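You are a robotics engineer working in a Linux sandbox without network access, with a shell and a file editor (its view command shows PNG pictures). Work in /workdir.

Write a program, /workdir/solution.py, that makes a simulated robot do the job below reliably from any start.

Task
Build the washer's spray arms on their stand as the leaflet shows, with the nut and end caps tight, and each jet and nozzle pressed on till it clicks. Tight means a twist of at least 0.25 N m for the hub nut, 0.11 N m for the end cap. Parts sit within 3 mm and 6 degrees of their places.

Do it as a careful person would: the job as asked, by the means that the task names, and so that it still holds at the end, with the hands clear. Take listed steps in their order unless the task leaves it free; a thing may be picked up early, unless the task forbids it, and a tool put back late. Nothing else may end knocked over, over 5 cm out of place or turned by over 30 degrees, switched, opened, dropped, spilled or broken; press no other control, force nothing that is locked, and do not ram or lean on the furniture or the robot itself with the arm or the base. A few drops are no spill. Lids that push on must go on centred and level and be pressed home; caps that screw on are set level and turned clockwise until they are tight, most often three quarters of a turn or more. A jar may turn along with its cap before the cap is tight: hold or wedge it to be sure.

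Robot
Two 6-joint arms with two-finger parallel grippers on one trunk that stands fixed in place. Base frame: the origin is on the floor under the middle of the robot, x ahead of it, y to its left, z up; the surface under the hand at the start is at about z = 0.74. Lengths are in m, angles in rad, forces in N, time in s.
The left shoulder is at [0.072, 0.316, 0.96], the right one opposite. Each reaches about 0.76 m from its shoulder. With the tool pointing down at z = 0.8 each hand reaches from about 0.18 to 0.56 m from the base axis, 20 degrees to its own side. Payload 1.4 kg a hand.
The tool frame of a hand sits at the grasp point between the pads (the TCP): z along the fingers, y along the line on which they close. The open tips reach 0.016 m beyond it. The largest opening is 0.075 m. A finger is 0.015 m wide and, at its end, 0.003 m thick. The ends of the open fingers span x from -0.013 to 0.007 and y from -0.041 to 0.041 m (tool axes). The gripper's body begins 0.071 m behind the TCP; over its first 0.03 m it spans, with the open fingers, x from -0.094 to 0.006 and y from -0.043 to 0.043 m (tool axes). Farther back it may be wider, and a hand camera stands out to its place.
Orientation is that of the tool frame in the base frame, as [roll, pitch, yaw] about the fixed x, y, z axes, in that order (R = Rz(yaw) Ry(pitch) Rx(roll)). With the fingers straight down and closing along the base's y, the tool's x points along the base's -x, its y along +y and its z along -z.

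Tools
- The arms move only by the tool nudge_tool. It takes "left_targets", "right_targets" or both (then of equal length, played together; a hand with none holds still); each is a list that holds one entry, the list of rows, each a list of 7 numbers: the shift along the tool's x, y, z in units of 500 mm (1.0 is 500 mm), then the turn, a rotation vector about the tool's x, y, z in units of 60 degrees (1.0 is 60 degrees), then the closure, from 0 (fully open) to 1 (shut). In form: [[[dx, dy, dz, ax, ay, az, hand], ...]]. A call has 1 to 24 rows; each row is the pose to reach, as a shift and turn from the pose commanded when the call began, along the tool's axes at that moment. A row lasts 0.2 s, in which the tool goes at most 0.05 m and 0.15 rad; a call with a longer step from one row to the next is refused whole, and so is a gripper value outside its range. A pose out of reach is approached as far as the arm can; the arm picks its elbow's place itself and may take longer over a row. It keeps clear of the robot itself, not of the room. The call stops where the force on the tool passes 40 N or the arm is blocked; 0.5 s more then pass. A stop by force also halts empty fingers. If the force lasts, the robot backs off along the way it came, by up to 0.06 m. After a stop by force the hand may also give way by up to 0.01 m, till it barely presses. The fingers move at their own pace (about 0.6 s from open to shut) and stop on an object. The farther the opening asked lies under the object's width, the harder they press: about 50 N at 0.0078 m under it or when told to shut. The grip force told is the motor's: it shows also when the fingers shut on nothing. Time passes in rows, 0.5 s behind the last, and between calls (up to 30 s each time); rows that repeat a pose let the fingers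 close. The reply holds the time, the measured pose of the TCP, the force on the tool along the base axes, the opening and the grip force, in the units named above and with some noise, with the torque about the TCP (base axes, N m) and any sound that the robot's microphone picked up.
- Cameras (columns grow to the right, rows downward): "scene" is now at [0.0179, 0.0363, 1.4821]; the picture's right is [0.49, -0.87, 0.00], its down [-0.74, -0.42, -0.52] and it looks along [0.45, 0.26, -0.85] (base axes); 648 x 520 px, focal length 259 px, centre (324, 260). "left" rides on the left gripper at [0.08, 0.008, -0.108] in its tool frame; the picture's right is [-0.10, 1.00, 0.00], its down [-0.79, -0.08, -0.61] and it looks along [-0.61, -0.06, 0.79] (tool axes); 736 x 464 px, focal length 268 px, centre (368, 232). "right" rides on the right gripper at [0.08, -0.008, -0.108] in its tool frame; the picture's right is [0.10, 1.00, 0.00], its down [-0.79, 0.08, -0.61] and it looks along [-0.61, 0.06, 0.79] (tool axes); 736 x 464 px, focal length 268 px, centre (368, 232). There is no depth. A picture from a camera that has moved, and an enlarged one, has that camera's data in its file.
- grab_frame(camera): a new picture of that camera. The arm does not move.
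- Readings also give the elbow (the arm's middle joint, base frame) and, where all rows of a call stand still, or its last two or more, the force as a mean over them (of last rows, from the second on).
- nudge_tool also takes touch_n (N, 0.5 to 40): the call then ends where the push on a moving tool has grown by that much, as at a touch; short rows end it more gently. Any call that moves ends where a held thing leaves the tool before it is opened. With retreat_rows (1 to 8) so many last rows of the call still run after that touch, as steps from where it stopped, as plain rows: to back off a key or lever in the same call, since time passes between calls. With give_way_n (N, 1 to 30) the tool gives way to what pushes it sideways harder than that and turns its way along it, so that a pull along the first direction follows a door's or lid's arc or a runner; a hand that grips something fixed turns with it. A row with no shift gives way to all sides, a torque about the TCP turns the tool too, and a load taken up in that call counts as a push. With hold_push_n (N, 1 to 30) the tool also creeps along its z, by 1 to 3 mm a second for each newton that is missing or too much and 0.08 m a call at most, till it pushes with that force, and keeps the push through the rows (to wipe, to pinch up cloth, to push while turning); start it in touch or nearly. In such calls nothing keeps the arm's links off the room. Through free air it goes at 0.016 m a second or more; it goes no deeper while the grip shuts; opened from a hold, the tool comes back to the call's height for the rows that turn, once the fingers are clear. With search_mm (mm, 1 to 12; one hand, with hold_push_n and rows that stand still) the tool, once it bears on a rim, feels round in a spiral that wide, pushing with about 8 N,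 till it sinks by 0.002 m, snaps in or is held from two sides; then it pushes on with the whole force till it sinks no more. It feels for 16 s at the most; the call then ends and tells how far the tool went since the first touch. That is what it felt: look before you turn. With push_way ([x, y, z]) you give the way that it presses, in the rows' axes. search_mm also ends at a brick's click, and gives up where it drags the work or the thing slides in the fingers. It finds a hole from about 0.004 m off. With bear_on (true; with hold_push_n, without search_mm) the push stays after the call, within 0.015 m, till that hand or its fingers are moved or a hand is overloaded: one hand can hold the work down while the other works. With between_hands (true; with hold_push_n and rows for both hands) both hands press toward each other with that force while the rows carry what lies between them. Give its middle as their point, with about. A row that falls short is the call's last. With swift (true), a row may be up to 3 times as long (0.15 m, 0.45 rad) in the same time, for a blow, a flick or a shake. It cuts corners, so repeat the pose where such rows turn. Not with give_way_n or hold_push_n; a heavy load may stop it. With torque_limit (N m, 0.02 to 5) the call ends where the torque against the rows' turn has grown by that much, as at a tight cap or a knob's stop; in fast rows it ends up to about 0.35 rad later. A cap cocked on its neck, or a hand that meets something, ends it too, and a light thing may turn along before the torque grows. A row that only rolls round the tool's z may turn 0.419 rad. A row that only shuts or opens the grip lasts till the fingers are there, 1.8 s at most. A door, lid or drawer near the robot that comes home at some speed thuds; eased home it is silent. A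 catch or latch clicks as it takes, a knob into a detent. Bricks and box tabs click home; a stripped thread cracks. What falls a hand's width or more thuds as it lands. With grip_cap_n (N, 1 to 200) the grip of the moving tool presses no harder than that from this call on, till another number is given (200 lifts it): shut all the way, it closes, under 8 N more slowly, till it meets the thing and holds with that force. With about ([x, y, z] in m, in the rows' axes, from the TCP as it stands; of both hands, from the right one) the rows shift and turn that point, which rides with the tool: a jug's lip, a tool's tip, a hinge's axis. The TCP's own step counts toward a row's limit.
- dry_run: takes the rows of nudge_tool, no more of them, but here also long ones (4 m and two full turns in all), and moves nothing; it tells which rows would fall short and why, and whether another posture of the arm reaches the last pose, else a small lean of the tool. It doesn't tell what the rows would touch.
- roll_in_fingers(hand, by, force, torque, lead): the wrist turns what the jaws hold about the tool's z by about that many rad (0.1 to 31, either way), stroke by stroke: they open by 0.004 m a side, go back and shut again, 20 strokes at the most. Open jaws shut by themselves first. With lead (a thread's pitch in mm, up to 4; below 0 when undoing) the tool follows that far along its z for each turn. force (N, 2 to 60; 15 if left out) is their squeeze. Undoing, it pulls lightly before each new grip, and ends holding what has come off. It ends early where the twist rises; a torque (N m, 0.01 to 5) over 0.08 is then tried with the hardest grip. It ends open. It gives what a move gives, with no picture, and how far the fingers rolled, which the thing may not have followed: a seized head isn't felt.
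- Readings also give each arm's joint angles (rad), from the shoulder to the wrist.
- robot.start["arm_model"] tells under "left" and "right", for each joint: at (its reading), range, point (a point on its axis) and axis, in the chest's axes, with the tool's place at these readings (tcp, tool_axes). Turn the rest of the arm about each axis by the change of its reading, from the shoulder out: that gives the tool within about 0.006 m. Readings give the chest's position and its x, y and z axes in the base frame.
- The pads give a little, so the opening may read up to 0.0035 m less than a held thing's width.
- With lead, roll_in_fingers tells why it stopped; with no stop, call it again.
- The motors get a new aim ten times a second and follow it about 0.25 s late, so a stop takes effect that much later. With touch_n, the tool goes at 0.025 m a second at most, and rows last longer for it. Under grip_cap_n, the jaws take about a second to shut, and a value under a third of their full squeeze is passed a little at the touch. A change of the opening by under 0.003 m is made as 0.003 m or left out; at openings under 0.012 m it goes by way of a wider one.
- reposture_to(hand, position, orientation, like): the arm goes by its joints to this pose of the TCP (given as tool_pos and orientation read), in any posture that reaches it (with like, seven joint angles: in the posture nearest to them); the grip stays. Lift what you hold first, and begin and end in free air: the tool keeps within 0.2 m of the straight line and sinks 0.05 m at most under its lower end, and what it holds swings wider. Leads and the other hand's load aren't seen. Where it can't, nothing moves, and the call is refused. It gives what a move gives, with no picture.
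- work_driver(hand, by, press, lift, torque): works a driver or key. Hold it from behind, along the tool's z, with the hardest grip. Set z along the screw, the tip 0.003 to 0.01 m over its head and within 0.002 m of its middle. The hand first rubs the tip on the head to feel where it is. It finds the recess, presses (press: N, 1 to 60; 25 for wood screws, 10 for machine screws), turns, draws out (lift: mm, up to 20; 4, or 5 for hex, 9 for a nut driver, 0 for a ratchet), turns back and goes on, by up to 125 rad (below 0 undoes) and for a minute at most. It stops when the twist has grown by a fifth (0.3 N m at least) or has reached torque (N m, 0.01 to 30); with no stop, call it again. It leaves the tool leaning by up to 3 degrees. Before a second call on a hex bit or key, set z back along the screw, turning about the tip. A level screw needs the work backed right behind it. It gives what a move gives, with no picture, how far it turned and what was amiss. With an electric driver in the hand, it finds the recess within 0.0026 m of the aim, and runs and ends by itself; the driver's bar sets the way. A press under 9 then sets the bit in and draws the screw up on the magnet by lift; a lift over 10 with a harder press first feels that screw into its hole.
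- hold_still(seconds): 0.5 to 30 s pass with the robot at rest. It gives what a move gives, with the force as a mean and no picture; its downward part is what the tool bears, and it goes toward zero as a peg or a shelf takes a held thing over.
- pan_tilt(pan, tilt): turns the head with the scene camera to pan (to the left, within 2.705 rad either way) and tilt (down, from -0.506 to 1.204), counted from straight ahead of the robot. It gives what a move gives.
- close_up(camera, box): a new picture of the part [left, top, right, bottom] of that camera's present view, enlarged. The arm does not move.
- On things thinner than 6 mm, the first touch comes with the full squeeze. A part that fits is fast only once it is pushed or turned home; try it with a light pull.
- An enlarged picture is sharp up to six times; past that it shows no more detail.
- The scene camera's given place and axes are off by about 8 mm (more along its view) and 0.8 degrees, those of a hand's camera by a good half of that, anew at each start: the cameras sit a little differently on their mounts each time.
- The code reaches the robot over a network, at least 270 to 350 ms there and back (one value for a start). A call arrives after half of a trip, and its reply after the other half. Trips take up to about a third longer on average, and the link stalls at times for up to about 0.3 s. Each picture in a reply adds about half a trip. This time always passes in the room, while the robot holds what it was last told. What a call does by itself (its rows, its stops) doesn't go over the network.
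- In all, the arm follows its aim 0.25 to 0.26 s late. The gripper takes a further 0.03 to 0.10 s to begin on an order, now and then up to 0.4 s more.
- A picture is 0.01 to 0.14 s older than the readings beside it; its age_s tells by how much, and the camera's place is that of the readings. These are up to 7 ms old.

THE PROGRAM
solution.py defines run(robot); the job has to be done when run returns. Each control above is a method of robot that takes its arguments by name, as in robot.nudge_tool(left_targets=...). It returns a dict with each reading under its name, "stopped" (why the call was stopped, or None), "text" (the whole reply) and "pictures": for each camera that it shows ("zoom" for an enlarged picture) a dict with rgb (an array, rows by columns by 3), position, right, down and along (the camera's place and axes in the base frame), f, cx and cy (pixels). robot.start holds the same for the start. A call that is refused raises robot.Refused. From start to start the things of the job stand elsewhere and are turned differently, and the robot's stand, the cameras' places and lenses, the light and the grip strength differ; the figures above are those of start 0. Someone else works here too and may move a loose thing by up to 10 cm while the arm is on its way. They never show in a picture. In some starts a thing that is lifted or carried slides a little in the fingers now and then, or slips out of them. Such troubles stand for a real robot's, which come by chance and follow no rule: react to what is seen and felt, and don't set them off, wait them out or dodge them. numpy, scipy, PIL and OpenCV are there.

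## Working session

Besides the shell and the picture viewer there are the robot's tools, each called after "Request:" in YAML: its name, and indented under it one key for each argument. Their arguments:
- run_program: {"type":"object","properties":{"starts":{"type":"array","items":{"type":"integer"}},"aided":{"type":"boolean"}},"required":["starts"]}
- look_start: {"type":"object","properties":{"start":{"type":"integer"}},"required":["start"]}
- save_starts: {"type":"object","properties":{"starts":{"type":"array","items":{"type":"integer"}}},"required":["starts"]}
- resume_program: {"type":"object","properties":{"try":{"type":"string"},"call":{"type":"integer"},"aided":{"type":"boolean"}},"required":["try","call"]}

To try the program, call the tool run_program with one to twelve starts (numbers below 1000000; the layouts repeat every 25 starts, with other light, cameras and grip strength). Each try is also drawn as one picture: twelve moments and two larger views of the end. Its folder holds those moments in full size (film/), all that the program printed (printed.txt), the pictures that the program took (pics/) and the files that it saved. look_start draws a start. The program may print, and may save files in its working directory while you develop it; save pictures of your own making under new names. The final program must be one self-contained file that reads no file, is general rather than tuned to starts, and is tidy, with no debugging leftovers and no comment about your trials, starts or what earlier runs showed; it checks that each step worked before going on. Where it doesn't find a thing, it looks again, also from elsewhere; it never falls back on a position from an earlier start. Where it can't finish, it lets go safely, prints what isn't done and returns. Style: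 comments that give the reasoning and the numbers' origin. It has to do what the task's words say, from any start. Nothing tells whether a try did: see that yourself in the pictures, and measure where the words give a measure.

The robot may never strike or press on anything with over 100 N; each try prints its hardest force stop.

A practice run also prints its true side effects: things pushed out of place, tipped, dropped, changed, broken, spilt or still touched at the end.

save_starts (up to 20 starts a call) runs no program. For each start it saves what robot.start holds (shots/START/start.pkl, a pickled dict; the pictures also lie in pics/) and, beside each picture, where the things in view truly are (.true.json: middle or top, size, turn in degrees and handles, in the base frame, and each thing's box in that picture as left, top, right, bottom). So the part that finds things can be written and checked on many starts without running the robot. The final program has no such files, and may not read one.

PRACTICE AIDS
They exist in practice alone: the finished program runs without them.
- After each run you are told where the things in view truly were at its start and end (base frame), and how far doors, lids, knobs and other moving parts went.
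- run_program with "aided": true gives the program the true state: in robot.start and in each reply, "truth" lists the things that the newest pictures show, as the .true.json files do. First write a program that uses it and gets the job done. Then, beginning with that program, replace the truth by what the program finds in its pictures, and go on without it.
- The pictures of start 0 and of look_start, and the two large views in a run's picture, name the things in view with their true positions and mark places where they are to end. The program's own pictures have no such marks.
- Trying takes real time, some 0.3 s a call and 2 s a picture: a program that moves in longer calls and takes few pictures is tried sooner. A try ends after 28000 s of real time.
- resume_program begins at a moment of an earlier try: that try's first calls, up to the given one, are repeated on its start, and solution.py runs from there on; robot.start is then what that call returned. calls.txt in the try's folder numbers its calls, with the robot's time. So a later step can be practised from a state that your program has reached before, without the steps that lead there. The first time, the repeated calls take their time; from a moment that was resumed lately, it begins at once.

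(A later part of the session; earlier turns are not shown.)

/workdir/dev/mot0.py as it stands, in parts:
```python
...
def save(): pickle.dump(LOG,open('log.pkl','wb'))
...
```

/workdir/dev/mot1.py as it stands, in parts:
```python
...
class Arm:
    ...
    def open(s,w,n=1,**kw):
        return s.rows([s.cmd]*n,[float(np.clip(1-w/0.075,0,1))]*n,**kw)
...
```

View /workdir/pics/a.png

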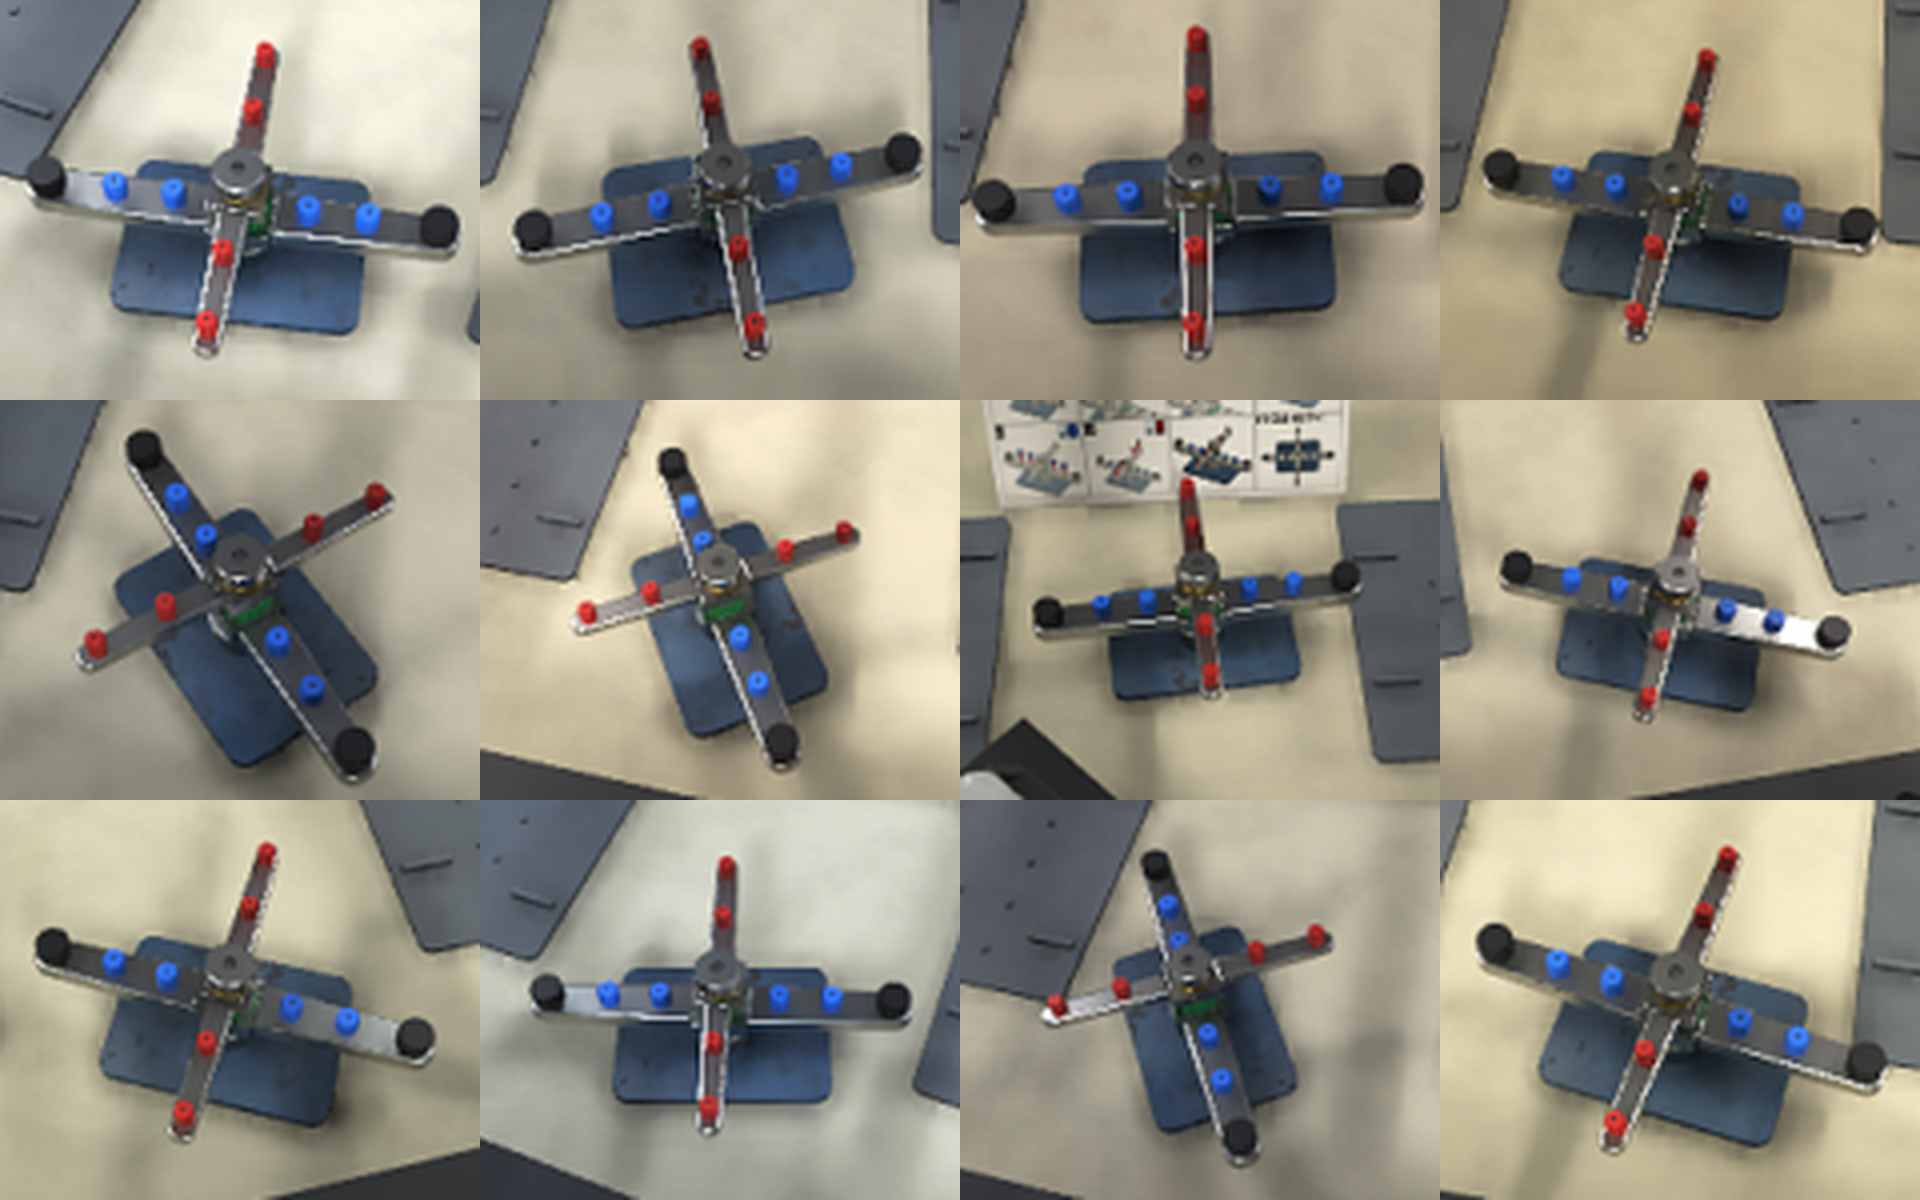

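Request:
run_program:
  starts: [112,113,114,115,116,117,118,119,120,121,122,123]

```text
start 112: the program ran to its end; ended at 1882 s after 918 calls; force stops 0; side effects: none; picture: runs/057_start112/film.png
truly, at the start (base frame, m): arm stand middle [0.526, -0.184, 0.802], turned -50.0 degrees; bearing ring middle [0.69, 0.235, 0.75], turned -53.0 degrees; wash arm middle [0.545, 0.04, 0.772], turned 0.0 degrees; arm spacer middle [0.63, -0.491, 0.757], turned 48.0 degrees; rinse arm middle [0.551, -0.379, 0.76], turned -179.0 degrees; thrust washer middle [0.505, -0.55, 0.76], turned -90.0 degrees; hub nut middle [0.453, -0.547, 0.758], turned -82.0 degrees; end cap middle [0.41, 0.17, 0.757], turned -90.0 degrees; end cap middle [0.475, 0.17, 0.757], turned -90.0 degrees; wash jet middle [0.333, 0.168, 0.749], turned 164.0 degrees; wash jet middle [0.47, 0.105, 0.757], turned -90.0 degrees; wash jet middle [0.53, 0.105, 0.757], turned -90.0 degrees; wash jet middle [0.634, 0.118, 0.757], turned 126.0 degrees; rinse nozzle middle [0.389, -0.551, 0.757], turned -74.0 degrees; rinse nozzle middle [0.47, -0.48, 0.757], turned -90.0 degrees; rinse nozzle middle [0.54, -0.451, 0.757], turned -115.0 degrees
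truly, at the end (base frame, m): arm stand middle [0.383, -0.172, 0.802], turned -55.0 degrees; bearing ring middle [0.384, -0.173, 0.784], turned -104.0 degrees; wash arm middle [0.383, -0.173, 0.804], turned -58.0 degrees; arm spacer middle [0.383, -0.174, 0.818], turned 120.0 degrees; rinse arm middle [0.383, -0.173, 0.838], turned -148.0 degrees; hub nut middle [0.383, -0.172, 0.855], turned -140.0 degrees; end cap middle [0.302, -0.044, 0.818], turned -137.0 degrees; end cap middle [0.465, -0.301, 0.818], turned -85.0 degrees; wash jet middle [0.355, -0.129, 0.818], turned -14.0 degrees; wash jet middle [0.436, -0.255, 0.818], turned -171.0 degrees; wash jet middle [0.411, -0.216, 0.818], turned -31.0 degrees; wash jet middle [0.331, -0.09, 0.818], turned 83.0 degrees; rinse nozzle middle [0.331, -0.206, 0.851], turned 69.0 degrees; rinse nozzle middle [0.483, -0.11, 0.851], turned -77.0 degrees; rinse nozzle middle [0.284, -0.236, 0.851], turned 42.0 degrees
Setback: the jet has been moved
The spray arms are built: nut and caps tight, all jets and nozzles clicked home.

start 113: the program ran to its end; ended at 1947 s after 961 calls; force stops 0; side effects: none; picture: runs/057_start113/film.png
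truly, at the start (base frame, m): arm stand middle [0.51, -0.185, 0.802], turned 125.0 degrees; bearing ring middle [0.546, 0.227, 0.752], turned 123.0 degrees; wash arm middle [0.545, 0.04, 0.772], turned 0.0 degrees; arm spacer middle [0.709, -0.524, 0.757], turned -9.0 degrees; rinse arm middle [0.545, -0.42, 0.768], turned 0.0 degrees; thrust washer middle [0.505, -0.55, 0.76], turned -90.0 degrees; hub nut middle [0.326, -0.535, 0.75], turned -149.0 degrees; end cap middle [0.41, 0.17, 0.757], turned -90.0 degrees; end cap middle [0.475, 0.17, 0.757], turned -90.0 degrees; wash jet middle [0.42, -0.034, 0.749], turned 54.0 degrees; wash jet middle [0.47, 0.105, 0.757], turned -90.0 degrees; wash jet middle [0.53, 0.105, 0.757], turned -90.0 degrees; wash jet middle [0.732, 0.143, 0.752], turned 152.0 degrees; rinse nozzle middle [0.357, -0.362, 0.749], turned 54.0 degrees; rinse nozzle middle [0.496, -0.486, 0.757], turned -30.0 degrees; rinse nozzle middle [0.571, -0.508, 0.757], turned -20.0 degrees
truly, at the end (base frame, m): arm stand middle [0.389, -0.21, 0.802], turned 129.0 degrees; bearing ring middle [0.389, -0.21, 0.784], turned 11.0 degrees; wash arm middle [0.389, -0.21, 0.804], turned -53.0 degrees; arm spacer middle [0.389, -0.21, 0.818], turned 20.0 degrees; rinse arm middle [0.389, -0.21, 0.838], turned 37.0 degrees; hub nut middle [0.389, -0.21, 0.855], turned 168.0 degrees; end cap middle [0.297, -0.089, 0.818], turned -98.0 degrees; end cap middle [0.481, -0.33, 0.818], turned -148.0 degrees; wash jet middle [0.449, -0.287, 0.818], turned 75.0 degrees; wash jet middle [0.421, -0.251, 0.818], turned -45.0 degrees; wash jet middle [0.357, -0.168, 0.818], turned -118.0 degrees; wash jet middle [0.329, -0.132, 0.818], turned 78.0 degrees; rinse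 nozzle middle [0.439, -0.173, 0.851], turned 35.0 degrees; rinse nozzle middle [0.34, -0.247, 0.851], turned -21.0 degrees; rinse nozzle middle [0.295, -0.281, 0.851], turned 7.0 degrees
The spray arms are built: nut and caps tight, all jets and nozzles clicked home.

start 114: the program ran to its end; ended at 2104 s after 1010 calls; force stops 0; side effects: none; picture: runs/057_start114/film.png
truly, at the start (base frame, m): arm stand middle [0.468, 0.1, 0.802], turned 0.0 degrees; bearing ring middle [0.648, 0.391, 0.752], turned -108.0 degrees; wash arm middle [0.545, 0.34, 0.772], turned 0.0 degrees; arm spacer middle [0.728, -0.248, 0.755], turned -82.0 degrees; rinse arm middle [0.545, -0.12, 0.768], turned 0.0 degrees; thrust washer middle [0.505, -0.25, 0.76], turned -90.0 degrees; hub nut middle [0.399, -0.223, 0.758], turned 43.0 degrees; end cap middle [0.41, 0.47, 0.757], turned -90.0 degrees; end cap middle [0.475, 0.47, 0.757], turned -90.0 degrees; wash jet middle [0.308, 0.324, 0.749], turned 5.0 degrees; wash jet middle [0.481, 0.394, 0.757], turned 3.0 degrees; wash jet middle [0.53, 0.405, 0.757], turned -90.0 degrees; rinse nozzle middle [0.446, -0.167, 0.757], turned 97.0 degrees; rinse nozzle middle [0.475, -0.202, 0.757], turned -96.0 degrees; rinse nozzle middle [0.487, -0.167, 0.757], turned 98.0 degrees; rinse nozzle middle [0.641, -0.285, 0.757], turned 149.0 degrees
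truly, at the end (base frame, m): arm stand middle [0.348, 0.129, 0.802], turned 42.0 degrees; wash arm middle [0.348, 0.128, 0.804], turned 41.0 degrees; arm spacer middle [0.347, 0.129, 0.818], turned -176.0 degrees; rinse arm middle [0.348, 0.129, 0.838], turned 130.0 degrees; thrust washer middle [0.348, 0.129, 0.843], turned -34.0 degrees; hub nut middle [0.348, 0.129, 0.855], turned 56.0 degrees; end cap middle [0.233, 0.029, 0.818], turned -160.0 degrees; end cap middle [0.463, 0.228, 0.818], turned -131.0 degrees; wash jet middle [0.274, 0.064, 0.818], turned 125.0 degrees; wash jet middle [0.309, 0.094, 0.818], turned -110.0 degrees; wash jet middle [0.387, 0.162, 0.818], turned 25.0 degrees; wash jet middle [0.422, 0.192, 0.818], turned -141.0 degrees; rinse nozzle middle [0.424, 0.038, 0.851], turned 127.0 degrees; rinse nozzle middle [0.309, 0.176, 0.851], turned -103.0 degrees; rinse nozzle middle [0.388, 0.081, 0.851], turned 92.0 degrees; rinse nozzle middle [0.273, 0.22, 0.851], turned -120.0 degrees
Setback: the jet does not go on
The spray arms are built: nut and caps tight, all jets and nozzles clicked home.

start 115: the program ran to its end; ended at 1849 s after 875 calls; force stops 0; side effects: none; picture: runs/057_start115/film.png
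truly, at the start (base frame, m): arm stand middle [0.526, 0.137, 0.802], turned 37.0 degrees; bearing ring middle [0.664, 0.507, 0.752], turned -101.0 degrees; wash arm middle [0.545, 0.34, 0.772], turned 0.0 degrees; arm spacer middle [0.73, -0.2, 0.755], turned -115.0 degrees; rinse arm middle [0.545, -0.12, 0.768], turned 0.0 degrees; thrust washer middle [0.505, -0.25, 0.76], turned -90.0 degrees; hub nut middle [0.336, -0.245, 0.75], turned 94.0 degrees; end cap middle [0.41, 0.47, 0.757], turned -90.0 degrees; end cap middle [0.475, 0.47, 0.757], turned -90.0 degrees; wash jet middle [0.288, 0.443, 0.749], turned 29.0 degrees; wash jet middle [0.489, 0.398, 0.757], turned 68.0 degrees; wash jet middle [0.53, 0.405, 0.757], turned -90.0 degrees; wash jet middle [0.571, 0.488, 0.757], turned 14.0 degrees; rinse nozzle middle [0.394, -0.23, 0.757], turned 79.0 degrees; rinse nozzle middle [0.47, -0.18, 0.757], turned -90.0 degrees; rinse nozzle middle [0.507, -0.165, 0.757], turned 22.0 degrees
truly, at the end (base frame, m): arm stand middle [0.381, 0.142, 0.802], turned 45.0 degrees; bearing ring middle [0.382, 0.141, 0.784], turned -86.0 degrees; wash arm middle [0.381, 0.142, 0.804], turned 43.0 degrees; arm spacer middle [0.381, 0.141, 0.818], turned 67.0 degrees; rinse arm middle [0.381, 0.142, 0.838], turned -47.0 degrees; thrust washer middle [0.381, 0.142, 0.843], turned -78.0 degrees; hub nut middle [0.381, 0.142, 0.855], turned 122.0 degrees; end cap middle [0.27, 0.038, 0.818], turned -167.0 degrees; end cap middle [0.491, 0.246, 0.819], turned -166.0 degrees; wash jet middle [0.343, 0.106, 0.818], turned -160.0 degrees; wash jet middle [0.309, 0.075, 0.818], turned 11.0 degrees; wash jet middle [0.419, 0.178, 0.818], turned 39.0 degrees; wash jet middle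 [0.452, 0.209, 0.818], turned -1.0 degrees; rinse nozzle middle [0.339, 0.188, 0.851], turned 38.0 degrees; rinse nozzle middle [0.423, 0.096, 0.851], turned -116.0 degrees; rinse nozzle middle [0.461, 0.056, 0.851], turned 16.0 degrees
Setback: the fingers missed the spacer
The spray arms are built: nut and caps tight, all jets and nozzles clicked home.

start 116: the program ran to its end; ended at 1943 s after 924 calls; force stops 0; side effects: none; picture: runs/057_start116/film.png
truly, at the start (base frame, m): arm stand middle [0.552, 0.101, 0.802], turned 45.0 degrees; bearing ring middle [0.628, 0.51, 0.752], turned 31.0 degrees; wash arm middle [0.545, 0.34, 0.772], turned 0.0 degrees; arm spacer middle [0.481, -0.315, 0.755], turned -112.0 degrees; rinse arm middle [0.545, -0.12, 0.768], turned 0.0 degrees; thrust washer middle [0.505, -0.25, 0.76], turned -90.0 degrees; hub nut middle [0.357, -0.091, 0.753], turned 47.0 degrees; end cap middle [0.409, 0.496, 0.757], turned 89.0 degrees; end cap middle [0.475, 0.47, 0.757], turned -90.0 degrees; wash jet middle [0.371, 0.437, 0.757], turned 145.0 degrees; wash jet middle [0.47, 0.405, 0.757], turned -90.0 degrees; wash jet middle [0.53, 0.405, 0.757], turned -90.0 degrees; wash jet middle [0.486, 0.544, 0.749], turned -180.0 degrees; rinse nozzle middle [0.36, -0.28, 0.747], turned 91.0 degrees; rinse nozzle middle [0.47, -0.18, 0.757], turned -90.0 degrees; rinse nozzle middle [0.558, -0.201, 0.757], turned -136.0 degrees
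truly, at the end (base frame, m): arm stand middle [0.371, 0.129, 0.802], turned 55.0 degrees; bearing ring middle [0.37, 0.128, 0.784], turned 43.0 degrees; wash arm middle [0.37, 0.129, 0.804], turned 53.0 degrees; arm spacer middle [0.37, 0.128, 0.818], turned 15.0 degrees; rinse arm middle [0.371, 0.129, 0.838], turned -37.0 degrees; thrust washer middle [0.371, 0.129, 0.843], turned -14.0 degrees; hub nut middle [0.371, 0.129, 0.855], turned 17.0 degrees; end cap middle [0.461, 0.251, 0.818], turned 25.0 degrees; end cap middle [0.28, 0.007, 0.818], turned 130.0 degrees; wash jet middle [0.339, 0.087, 0.818], turned 157.0 degrees; wash jet middle [0.312, 0.05, 0.818], turned -146.0 degrees; wash jet middle [0.401, 0.17, 0.818], turned 36.0 degrees; wash jet middle [0.429, 0.207, 0.818], turned -36.0 degrees; rinse nozzle middle [0.322, 0.167, 0.851], turned -48.0 degrees; rinse nozzle middle [0.465, 0.057, 0.851], turned -109.0 degrees; rinse nozzle middle [0.42, 0.091, 0.851], turned -90.0 degrees
Setback: the left arm was stopped on its way
The spray arms are built: nut and caps tight, all jets and nozzles clicked home.

start 117: the program ran to its end; ended at 1831 s after 859 calls; force stops 0; side effects: none; picture: runs/057_start117/film.png
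truly, at the start (base frame, m): arm stand middle [0.542, 0.146, 0.802], turned -158.0 degrees; bearing ring middle [0.523, 0.532, 0.751], turned -99.0 degrees; wash arm middle [0.545, 0.34, 0.772], turned 0.0 degrees; arm spacer middle [0.729, -0.187, 0.755], turned -41.0 degrees; rinse arm middle [0.535, -0.087, 0.762], turned 26.0 degrees; thrust washer middle [0.505, -0.25, 0.76], turned -90.0 degrees; hub nut middle [0.341, -0.043, 0.75], turned 104.0 degrees; end cap middle [0.41, 0.47, 0.757], turned -90.0 degrees; end cap middle [0.475, 0.47, 0.757], turned -90.0 degrees; wash jet middle [0.41, 0.405, 0.757], turned -90.0 degrees; wash jet middle [0.47, 0.405, 0.757], turned -90.0 degrees; wash jet middle [0.53, 0.405, 0.757], turned -90.0 degrees; wash jet middle [0.585, 0.495, 0.757], turned 125.0 degrees; rinse nozzle middle [0.463, -0.258, 0.757], turned -56.0 degrees; rinse nozzle middle [0.515, -0.212, 0.757], turned 85.0 degrees; rinse nozzle middle [0.564, -0.221, 0.757], turned -46.0 degrees
truly, at the end (base frame, m): arm stand middle [0.37, 0.132, 0.802], turned -134.0 degrees; bearing ring middle [0.368, 0.133, 0.784], turned -53.0 degrees; wash arm middle [0.37, 0.132, 0.804], turned 43.0 degrees; arm spacer middle [0.37, 0.133, 0.818], turned 78.0 degrees; rinse arm middle [0.37, 0.132, 0.838], turned -47.0 degrees; thrust washer middle [0.371, 0.132, 0.843], turned -66.0 degrees; hub nut middle [0.37, 0.132, 0.855], turned 22.0 degrees; end cap middle [0.259, 0.028, 0.818], turned 153.0 degrees; end cap middle [0.48, 0.237, 0.818], turned -173.0 degrees; wash jet middle [0.299, 0.065, 0.818], turned -165.0 degrees; wash jet middle [0.332, 0.097, 0.818], turned -140.0 degrees; wash jet middle [0.407, 0.168, 0.818], turned -148.0 degrees;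 wash jet middle [0.441, 0.2, 0.818], turned 137.0 degrees; rinse nozzle middle [0.328, 0.178, 0.851], turned 37.0 degrees; rinse nozzle middle [0.45, 0.046, 0.851], turned 159.0 degrees; rinse nozzle middle [0.412, 0.087, 0.851], turned -19.0 degrees
Setback: the fingers missed the bearing ring
The spray arms are built: nut and caps tight, all jets and nozzles clicked home.

start 118: the program ran to its end; ended at 1799 s after 872 calls; force stops 0; side effects: none; picture: runs/057_start118/film.png
truly, at the start (base frame, m): arm stand middle [0.543, 0.085, 0.802], turned 55.0 degrees; bearing ring middle [0.558, 0.439, 0.752], turned 142.0 degrees; wash arm middle [0.545, 0.29, 0.772], turned 0.0 degrees; arm spacer middle [0.718, -0.273, 0.757], turned 147.0 degrees; rinse arm middle [0.545, -0.17, 0.768], turned 0.0 degrees; thrust washer middle [0.505, -0.3, 0.76], turned -90.0 degrees; hub nut middle [0.334, -0.291, 0.75], turned -50.0 degrees; end cap middle [0.382, 0.424, 0.757], turned -48.0 degrees; end cap middle [0.475, 0.42, 0.757], turned -90.0 degrees; wash jet middle [0.385, 0.353, 0.757], turned -60.0 degrees; wash jet middle [0.47, 0.355, 0.757], turned -90.0 degrees; wash jet middle [0.53, 0.355, 0.757], turned -90.0 degrees; wash jet middle [0.717, 0.352, 0.757], turned -98.0 degrees; rinse nozzle middle [0.398, -0.102, 0.749], turned 28.0 degrees; rinse nozzle middle [0.58, -0.241, 0.757], turned 122.0 degrees; rinse nozzle middle [0.545, -0.237, 0.757], turned -32.0 degrees
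truly, at the end (base frame, m): arm stand middle [0.371, 0.039, 0.802], turned 52.0 degrees; bearing ring middle [0.37, 0.04, 0.784], turned 79.0 degrees; wash arm middle [0.371, 0.039, 0.804], turned 52.0 degrees; arm spacer middle [0.372, 0.039, 0.818], turned -140.0 degrees; rinse arm middle [0.371, 0.039, 0.838], turned -40.0 degrees; thrust washer middle [0.37, 0.039, 0.843], turned -47.0 degrees; hub nut middle [0.371, 0.039, 0.855], turned -29.0 degrees; end cap middle [0.277, -0.08, 0.818], turned -119.0 degrees; end cap middle [0.466, 0.158, 0.818], turned -169.0 degrees; wash jet middle [0.339, -0.001, 0.818], turned -3.0 degrees; wash jet middle [0.31, -0.037, 0.818], turned 93.0 degrees; wash jet middle [0.404, 0.08, 0.818], turned -137.0 degrees; wash jet middle [0.432, 0.116, 0.818], turned -158.0 degrees; rinse nozzle middle [0.462, -0.037, 0.851], turned -83.0 degrees; rinse nozzle middle [0.324, 0.079, 0.851], turned -179.0 degrees; rinse nozzle middle [0.419, -0.001, 0.851], turned 10.0 degrees
Setback: the left arm was stopped under its load
Setback: the jet is not where it was
The spray arms are built: nut and caps tight, all jets and nozzles clicked home.

start 119: the program ran to its end; ended at 1692 s after 818 calls; force stops 0; side effects: none; picture: runs/057_start119/film.png
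truly, at the start (base frame, m): arm stand middle [0.511, 0.15, 0.802], turned -140.0 degrees; bearing ring middle [0.561, 0.518, 0.752], turned -86.0 degrees; wash arm middle [0.545, 0.34, 0.772], turned 0.0 degrees; arm spacer middle [0.618, -0.31, 0.756], turned -100.0 degrees; rinse arm middle [0.545, -0.117, 0.768], turned -2.0 degrees; thrust washer middle [0.501, -0.246, 0.76], turned -92.0 degrees; hub nut middle [0.317, -0.113, 0.75], turned 6.0 degrees; end cap middle [0.248, 0.394, 0.75], turned -75.0 degrees; end cap middle [0.475, 0.47, 0.757], turned -90.0 degrees; wash jet middle [0.26, 0.279, 0.749], turned 106.0 degrees; wash jet middle [0.47, 0.405, 0.757], turned -90.0 degrees; wash jet middle [0.509, 0.407, 0.757], turned 169.0 degrees; wash jet middle [0.623, 0.502, 0.757], turned -132.0 degrees; rinse nozzle middle [0.376, -0.192, 0.757], turned 107.0 degrees; rinse nozzle middle [0.558, -0.186, 0.757], turned -171.0 degrees; rinse nozzle middle [0.528, -0.177, 0.757], turned -92.0 degrees
truly, at the end (base frame, m): arm stand middle [0.37, 0.122, 0.802], turned -129.0 degrees; bearing ring middle [0.371, 0.124, 0.784], turned 170.0 degrees; wash arm middle [0.37, 0.122, 0.804], turned 48.0 degrees; arm spacer middle [0.369, 0.122, 0.818], turned 4.0 degrees; rinse arm middle [0.37, 0.123, 0.838], turned -42.0 degrees; thrust washer middle [0.37, 0.123, 0.843], turned -80.0 degrees; hub nut middle [0.37, 0.122, 0.855], turned -62.0 degrees; end cap middle [0.269, 0.009, 0.818], turned 149.0 degrees; end cap middle [0.471, 0.236, 0.818], turned -125.0 degrees; wash jet middle [0.305, 0.049, 0.818], turned -8.0 degrees; wash jet middle [0.335, 0.084, 0.818], turned 34.0 degrees; wash jet middle [0.404, 0.161, 0.818], turned -63.0 degrees; wash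 jet middle [0.435, 0.195, 0.818], turned 121.0 degrees; rinse nozzle middle [0.416, 0.081, 0.851], turned -158.0 degrees; rinse nozzle middle [0.324, 0.164, 0.851], turned -115.0 degrees; rinse nozzle middle [0.459, 0.045, 0.851], turned -63.0 degrees
The spray arms are built: nut and caps tight, all jets and nozzles clicked home.

start 120: the program ran to its end; ended at 1779 s after 855 calls; force stops 0; side effects: none; picture: runs/057_start120/film.png
truly, at the start (base frame, m): arm stand middle [0.511, 0.09, 0.802], turned -23.0 degrees; bearing ring middle [0.581, 0.487, 0.752], turned 167.0 degrees; wash arm middle [0.545, 0.34, 0.772], turned 0.0 degrees; arm spacer middle [0.664, -0.292, 0.757], turned 96.0 degrees; rinse arm middle [0.545, -0.12, 0.768], turned 0.0 degrees; thrust washer middle [0.505, -0.25, 0.76], turned -90.0 degrees; hub nut middle [0.36, -0.278, 0.754], turned -49.0 degrees; end cap middle [0.41, 0.47, 0.757], turned -90.0 degrees; end cap middle [0.475, 0.47, 0.757], turned -90.0 degrees; wash jet middle [0.249, 0.302, 0.749], turned 102.0 degrees; wash jet middle [0.47, 0.405, 0.757], turned -90.0 degrees; wash jet middle [0.53, 0.405, 0.757], turned -90.0 degrees; wash jet middle [0.708, 0.405, 0.757], turned 132.0 degrees; rinse nozzle middle [0.442, -0.244, 0.757], turned -86.0 degrees; rinse nozzle middle [0.502, -0.172, 0.757], turned -45.0 degrees; rinse nozzle middle [0.542, -0.171, 0.757], turned -6.0 degrees
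truly, at the end (base frame, m): arm stand middle [0.369, 0.109, 0.802], turned -91.0 degrees; bearing ring middle [0.368, 0.108, 0.784], turned 76.0 degrees; wash arm middle [0.369, 0.109, 0.804], turned -92.0 degrees; arm spacer middle [0.368, 0.11, 0.818], turned 171.0 degrees; rinse arm middle [0.369, 0.109, 0.838], turned -2.0 degrees; thrust washer middle [0.37, 0.108, 0.843], turned -35.0 degrees; hub nut middle [0.369, 0.109, 0.855], turned -40.0 degrees; end cap middle [0.363, -0.043, 0.818], turned -159.0 degrees; end cap middle [0.374, 0.261, 0.818], turned -155.0 degrees; wash jet middle [0.365, 0.011, 0.818], turned -79.0 degrees; wash jet middle [0.367, 0.057, 0.818], turned 131.0 degrees; wash jet middle [0.371, 0.161, 0.818], turned -147.0 degrees; wash jet middle [0.372, 0.207, 0.818], turned 123.0 degrees; rinse nozzle middle [0.307, 0.111, 0.851], turned 8.0 degrees; rinse nozzle middle [0.487, 0.106, 0.851], turned 26.0 degrees; rinse nozzle middle [0.431, 0.107, 0.851], turned 6.0 degrees
The spray arms are built: nut and caps tight, all jets and nozzles clicked home.

start 121: the program ran to its end; ended at 1922 s after 944 calls; force stops 0; side effects: none; picture: runs/057_start121/film.png
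truly, at the start (base frame, m): arm stand middle [0.463, 0.145, 0.802], turned -7.0 degrees; bearing ring middle [0.683, 0.57, 0.752], turned -77.0 degrees; wash arm middle [0.547, 0.348, 0.765], turned 176.0 degrees; arm spacer middle [0.57, -0.252, 0.757], turned 29.0 degrees; rinse arm middle [0.545, -0.07, 0.768], turned 0.0 degrees; thrust washer middle [0.505, -0.2, 0.76], turned -90.0 degrees; hub nut middle [0.437, -0.173, 0.758], turned -106.0 degrees; end cap middle [0.381, 0.525, 0.757], turned 112.0 degrees; end cap middle [0.475, 0.52, 0.757], turned -90.0 degrees; wash jet middle [0.38, 0.46, 0.757], turned 50.0 degrees; wash jet middle [0.47, 0.455, 0.757], turned -90.0 degrees; wash jet middle [0.507, 0.44, 0.757], turned 106.0 degrees; wash jet middle [0.575, 0.505, 0.757], turned -165.0 degrees; rinse nozzle middle [0.384, -0.091, 0.757], turned 157.0 degrees; rinse nozzle middle [0.491, -0.12, 0.757], turned 138.0 degrees; rinse nozzle middle [0.53, -0.13, 0.757], turned -90.0 degrees
truly, at the end (base frame, m): arm stand middle [0.364, 0.285, 0.802], turned -46.0 degrees; bearing ring middle [0.365, 0.284, 0.784], turned 174.0 degrees; wash arm middle [0.364, 0.285, 0.804], turned 133.0 degrees; arm spacer middle [0.364, 0.286, 0.818], turned 118.0 degrees; rinse arm middle [0.364, 0.284, 0.838], turned 41.0 degrees; thrust washer middle [0.363, 0.285, 0.843], turned 29.0 degrees; hub nut middle [0.364, 0.285, 0.855], turned 131.0 degrees; end cap middle [0.26, 0.396, 0.818], turned 143.0 degrees; end cap middle [0.468, 0.174, 0.818], turned -59.0 degrees; wash jet middle [0.399, 0.247, 0.818], turned -33.0 degrees; wash jet middle [0.328, 0.323, 0.818], turned -157.0 degrees; wash jet middle [0.431, 0.214, 0.818], turned 155.0 degrees; wash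 jet middle [0.297, 0.356, 0.818], turned -86.0 degrees; rinse nozzle middle [0.453, 0.362, 0.851], turned -159.0 degrees; rinse nozzle middle [0.411, 0.325, 0.851], turned 136.0 degrees; rinse nozzle middle [0.317, 0.244, 0.851], turned -43.0 degrees
Setback: the left arm was stopped on its way
Setback: the rinse arm has been moved
The spray arms are built: nut and caps tight, all jets and nozzles clicked home.

start 122: the program ran to its end; ended at 1720 s after 834 calls; force stops 0; side effects: none; picture: runs/057_start122/film.png
truly, at the start (base frame, m): arm stand middle [0.503, 0.102, 0.802], turned 103.0 degrees; bearing ring middle [0.703, 0.5, 0.752], turned -90.0 degrees; wash arm middle [0.545, 0.34, 0.772], turned 0.0 degrees; arm spacer middle [0.607, -0.206, 0.757], turned -56.0 degrees; rinse arm middle [0.541, -0.129, 0.768], turned 0.0 degrees; thrust washer middle [0.5, -0.259, 0.76], turned -90.0 degrees; hub nut middle [0.368, -0.257, 0.758], turned 92.0 degrees; end cap middle [0.41, 0.47, 0.757], turned -90.0 degrees; end cap middle [0.475, 0.47, 0.757], turned -90.0 degrees; wash jet middle [0.356, 0.265, 0.749], turned -170.0 degrees; wash jet middle [0.47, 0.405, 0.757], turned -90.0 degrees; wash jet middle [0.53, 0.405, 0.757], turned -90.0 degrees; wash jet middle [0.649, 0.399, 0.757], turned 35.0 degrees; rinse nozzle middle [0.376, -0.068, 0.749], turned 56.0 degrees; rinse nozzle middle [0.485, -0.173, 0.757], turned -177.0 degrees; rinse nozzle middle [0.548, -0.224, 0.757], turned 100.0 degrees
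truly, at the end (base frame, m): arm stand middle [0.352, 0.102, 0.802], turned 113.0 degrees; bearing ring middle [0.352, 0.102, 0.784], turned 146.0 degrees; wash arm middle [0.352, 0.102, 0.804], turned -68.0 degrees; arm spacer middle [0.353, 0.102, 0.818], turned 34.0 degrees; rinse arm middle [0.352, 0.102, 0.838], turned 21.0 degrees; thrust washer middle [0.352, 0.103, 0.843], turned -49.0 degrees; hub nut middle [0.352, 0.102, 0.855], turned -34.0 degrees; end cap middle [0.408, -0.039, 0.818], turned -137.0 degrees; end cap middle [0.296, 0.243, 0.818], turned -174.0 degrees; wash jet middle [0.388, 0.011, 0.818], turned 69.0 degrees; wash jet middle [0.371, 0.054, 0.818], turned -171.0 degrees; wash jet middle [0.333, 0.15, 0.818], turned -82.0 degrees; wash jet middle [0.316, 0.193, 0.818], turned -76.0 degrees; rinse nozzle middle [0.462, 0.145, 0.851], turned 62.0 degrees; rinse nozzle middle [0.41, 0.125, 0.851], turned -138.0 degrees; rinse nozzle middle [0.294, 0.08, 0.851], turned 160.0 degrees
The spray arms are built: nut and caps tight, all jets and nozzles clicked home.

start 123: the program ran to its end; ended at 1830 s after 868 calls; force stops 0; side effects: none; picture: runs/057_start123/film.png
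truly, at the start (base frame, m): arm stand middle [0.432, 0.124, 0.802], turned -41.0 degrees; bearing ring middle [0.696, 0.458, 0.752], turned 7.0 degrees; wash arm middle [0.545, 0.34, 0.772], turned 0.0 degrees; arm spacer middle [0.619, -0.284, 0.757], turned -67.0 degrees; rinse arm middle [0.545, -0.12, 0.768], turned 0.0 degrees; thrust washer middle [0.505, -0.25, 0.76], turned -90.0 degrees; hub nut middle [0.382, -0.221, 0.758], turned 143.0 degrees; end cap middle [0.357, 0.478, 0.754], turned 107.0 degrees; end cap middle [0.475, 0.47, 0.757], turned -90.0 degrees; wash jet middle [0.327, 0.278, 0.749], turned 8.0 degrees; wash jet middle [0.47, 0.405, 0.757], turned -90.0 degrees; wash jet middle [0.545, 0.391, 0.757], turned 177.0 degrees; wash jet middle [0.619, 0.394, 0.757], turned 171.0 degrees; rinse nozzle middle [0.274, -0.103, 0.749], turned -68.0 degrees; rinse nozzle middle [0.47, -0.18, 0.757], turned -90.0 degrees; rinse nozzle middle [0.503, -0.193, 0.757], turned 58.0 degrees
truly, at the end (base frame, m): arm stand middle [0.339, 0.089, 0.802], turned -68.0 degrees; bearing ring middle [0.338, 0.088, 0.784], turned -99.0 degrees; wash arm middle [0.339, 0.089, 0.804], turned -69.0 degrees; arm spacer middle [0.34, 0.089, 0.818], turned -24.0 degrees; rinse arm middle [0.338, 0.089, 0.838], turned 20.0 degrees; thrust washer middle [0.339, 0.089, 0.843], turned -34.0 degrees; hub nut middle [0.339, 0.089, 0.855], turned 22.0 degrees; end cap middle [0.284, 0.231, 0.819], turned 85.0 degrees; end cap middle [0.394, -0.052, 0.818], turned -159.0 degrees; wash jet middle [0.32, 0.138, 0.818], turned 44.0 degrees; wash jet middle [0.374, -0.002, 0.818], turned -157.0 degrees; wash jet middle [0.358, 0.041, 0.818], turned -143.0 degrees; wash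 jet middle [0.304, 0.181, 0.818], turned 66.0 degrees; rinse nozzle middle [0.45, 0.129, 0.851], turned -20.0 degrees; rinse nozzle middle [0.397, 0.11, 0.851], turned -45.0 degrees; rinse nozzle middle [0.28, 0.068, 0.851], turned 99.0 degrees
Setback: the left arm was stopped under its load
The spray arms are built: nut and caps tight, all jets and nozzles clicked home.
```

```bash
cd /workdir; python - <<'E'
from PIL import Image
import glob, numpy as np
m=Image.new('RGB',(4*480,3*400))
for i,s in enumerate(range(112,124)):
    f=sorted(glob.glob(f'runs/057_start{s}/film/11_*.png'))[0]
    im=Image.open(f).convert('RGB'); a=np.asarray(im).astype(int)
    k=(a[...,2]>150)&(a[...,2]>a[...,0]+90); k[:130]=0; k[:,:220]=0; k[:,420:]=0
    ys,xs=np.nonzero(k); x,y=int(xs.mean()),int(ys.mean())
    m.paste(im.crop((x-66,y-55,x+66,y+55)).resize((480,400),Image.LANCZOS),((i%4)*480,(i//4)*400))
m.save('pics/a.png')
E
grep -n -B12 -A4 "stopped on its way\|stopped under its load" solution.py
```

```text
718-        for q in path:
719-            moves, way = np.abs(q - at) > 0.12 * DEG, np.sign(q - at)
720-            trail = self.trail(q, way)
721-            taut = (np.abs(q - start) < 3.5 * DEG) & (way * lag > 0.7 * trail)
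722-            reversed_at = np.where(moves & (way * lead < 0), at, reversed_at)
723-            lead, at = np.where(moves, np.where(taut, lag, way * trail), lead), np.where(moves, q, at)
724-            aim = at + lead + self.droop(q)
725-            aim[2] = max(aim[2], KINK + 2 * DEG)
726-            poses += steps(poses[-1], forward(self.side, aim)[0], 0.049, 0.147)
727-        if not self.rows(poses[1:] + poses[-1:] * rest, **stop):
728-            if stop and self.twisted:
729-                return False
730:            raise Trouble('the %s arm was stopped on its way' % self.hand)
731-        # Friction differs from arm to arm; each long move tells a little more of it.
732-        felt = np.clip(np.sign(lead) * (at + lead - self.q) / self.trail(at, lead), 0.5, 1.5)
733-        self.friction *= np.where((np.abs(at - reversed_at) > 3 * DEG) & [lead < 0, lead > 0], felt, 1) ** 0.08
734-        return True
735-
736-    def strain(self, goal):
737-        """A short move under load: the command stays as far ahead as the load has made it."""
738-        command = forward(self.side, self.angles(goal) + self.aim - self.q)[0]
739-        if not self.rows(steps(self.command, command, 0.012, 0.06) + [command]):
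740:            raise Trouble('the %s arm was stopped under its load' % self.hand)
741-
742-    def sweep(self, start, end, bulge):
743-        """The angles of `swing`, as far apart as one row can go."""
744-        for n in itertools.count(2):
```

View /workdir/pics/a.png

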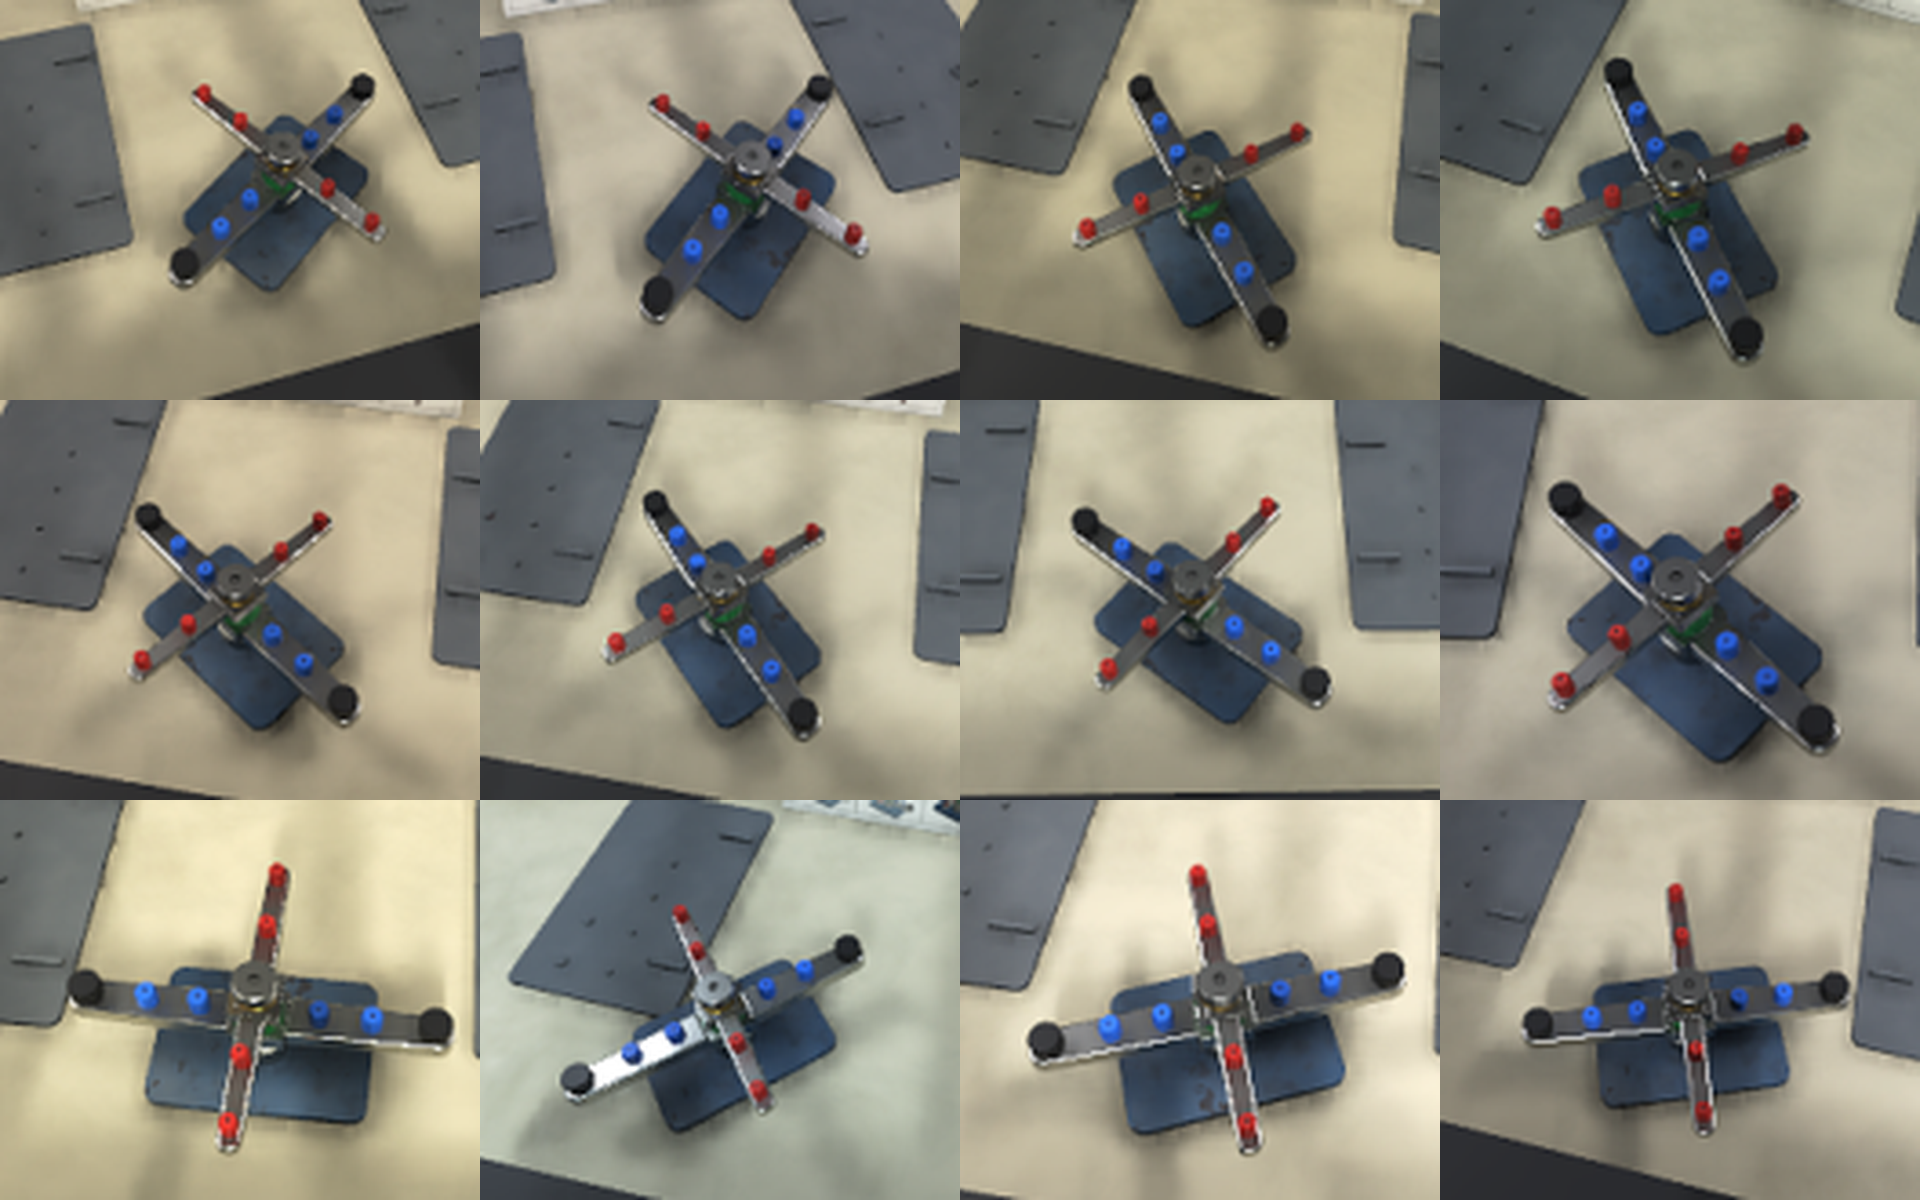

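```bash
cd /workdir; for r in 056_start100 056_start110 057_start116 057_start118 057_start121 057_start123; do echo $r; awk '{$1="";$2="";$3=""; print}' runs/$r/calls.txt | sort | uniq -c; done; grep -n -A42 "def rows" solution.py; grep -n "strain(" solution.py; grep -n -B22 -A22 "Setback" solution.py
```

```text
056_start100
    198    close_up
      5    grab_frame
    643    nudge_tool
     28    reposture_to
056_start110
    232    close_up
      5    grab_frame
    743    nudge_tool
     28    reposture_to
057_start116
    206    close_up
      4    grab_frame
    688    nudge_tool
     26    reposture_to
057_start118
    197    close_up
      5    grab_frame
    647    nudge_tool
     23    reposture_to
057_start121
    217    close_up
      5    grab_frame
    690    nudge_tool
     32    reposture_to
057_start123
    193    close_up
      4    grab_frame
    647    nudge_tool
     24    reposture_to
686:    def rows(self, poses, **options):
687-        """Plays commanded poses. Gives whether they all ran."""
688-        for i in range(0, len(poses), 24):
689-            offsets = [diff(inv(self.command) @ P, np.eye(4)) for P in poses[i:i + 24]]
690-            table = [[*(d[:3] / 0.5).tolist(), *(d[3:] / (60 * DEG)).tolist(), self.closure] for d in offsets]
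691-            reply = self.call('nudge_tool', **{self.hand + '_targets': [table]}, **options)
692-            self.command = poses[i:i + 24][-1]
693-            self.aim = inverse(self.side, self.command)
694-            if reply['stopped'] or 'out of reach' in reply['text']:
695-                self.twisted = 'torque' in (reply['stopped'] or '')
696-                self.stops += [] if self.twisted else [self.T]
697-                self.restate()
698-                return False
699-        return True
700-
701-    def trail(self, q, way):
702-        friction = np.where(way > 0, self.friction[1], self.friction[0])
703-        return friction * (self.TRAIL + self.TRAIL_PER_NM * np.abs(weight_torques(self.side, q)))
704-
705-    def droop(self, q):
706-        """How much the joints give under the held part's weight."""
707-        if self.held is None or not self.held.kind.kg:
708-            return 0
709-        return jacobian(self.side, q, forward(self.side, q)[0][:3, 3])[2] * 9.81 * self.held.kind.kg / self.STIFFNESS
710-
711-    def follow(self, path, rest=2, **stop):
712-        """Leads the motors through these angles. Each command runs ahead of a moving joint by
713-        as much as friction holds it back; on a short way, by as much as it does already. A joint
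714-        that is to stand still is slackened, or it would slip while the others move."""
715-        start, lag = self.q, self.aim - self.q - self.droop(self.q)
716-        lead = np.clip(lag, -0.35 * self.trail(start, -1), 0.35 * self.trail(start, 1))
717-        at, reversed_at, poses = start, start, [self.command]
718-        for q in path:
719-            moves, way = np.abs(q - at) > 0.12 * DEG, np.sign(q - at)
720-            trail = self.trail(q, way)
721-            taut = (np.abs(q - start) < 3.5 * DEG) & (way * lag > 0.7 * trail)
722-            reversed_at = np.where(moves & (way * lead < 0), at, reversed_at)
723-            lead, at = np.where(moves, np.where(taut, lag, way * trail), lead), np.where(moves, q, at)
724-            aim = at + lead + self.droop(q)
725-            aim[2] = max(aim[2], KINK + 2 * DEG)
726-            poses += steps(poses[-1], forward(self.side, aim)[0], 0.049, 0.147)
727-        if not self.rows(poses[1:] + poses[-1:] * rest, **stop):
728-            if stop and self.twisted:
736:    def strain(self, goal):
1908:        arm.strain(P @ grip)
2477-    def __init__(self, robot):
2478-        self.robot, self.bench, self.done = robot, None, 0
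2479-        self.arms = [Arm(robot, hand) for hand in SIDES]
2480-        self.arms[0].other, self.arms[1].other = self.arms[::-1]
2481-        self.head, self.dice = Head(robot, self.arms), np.random.default_rng(0)
2482-        self.setbacks = 0       # in the present step
2483-        self.lenience = 0.      # toward doubtful finds; it grows with each search that was in vain
2484-
2485-    @property
2486-    def troubles(self):
2487-        """What may end a step early. A fit to a poor picture can break down with a ValueError."""
2488-        return Trouble, self.robot.Refused, ValueError
2489-
2490-    def persist(self, step, *arguments, tries=10):
2491-        """Takes a step; after a setback it frees the hands, looks again and starts the step anew."""
2492-        self.lenience = 0.
2493-        for self.setbacks in range(tries):
2494-            try:
2495-                if self.setbacks:
2496-                    self.recover()
2497-                return step(*arguments)
2498-            except self.troubles as trouble:
2499:                print('Setback:', trouble)
2500-        raise Trouble('too many setbacks')
2501-
2502-    def free_hands(self, release=set_down):
2503-        for arm in self.arms:
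2504-            if not arm.parked:
2505-                arm.restate()
2506-                if arm.held and arm.width > arm.held.kind.width - 0.005:
2507-                    release(arm, self.bench)
2508-                if arm.held:
2509-                    self.bench.parts.remove(arm.held)
2510-                    arm.held = None
2511-                if arm.closure > 0.97:
2512-                    arm.jaws(arm.width + 0.016)
2513-
2514-    def recover(self):
2515-        self.free_hands()
2516-        if self.bench:
2517-            survey(self.head, self.bench, self.lenience)
2518-
2519-    def look_round(self):
2520-        # Nothing on the table that the arms start over is taller than the stand's 0.125 m.
2521-        for arm in self.arms:
```

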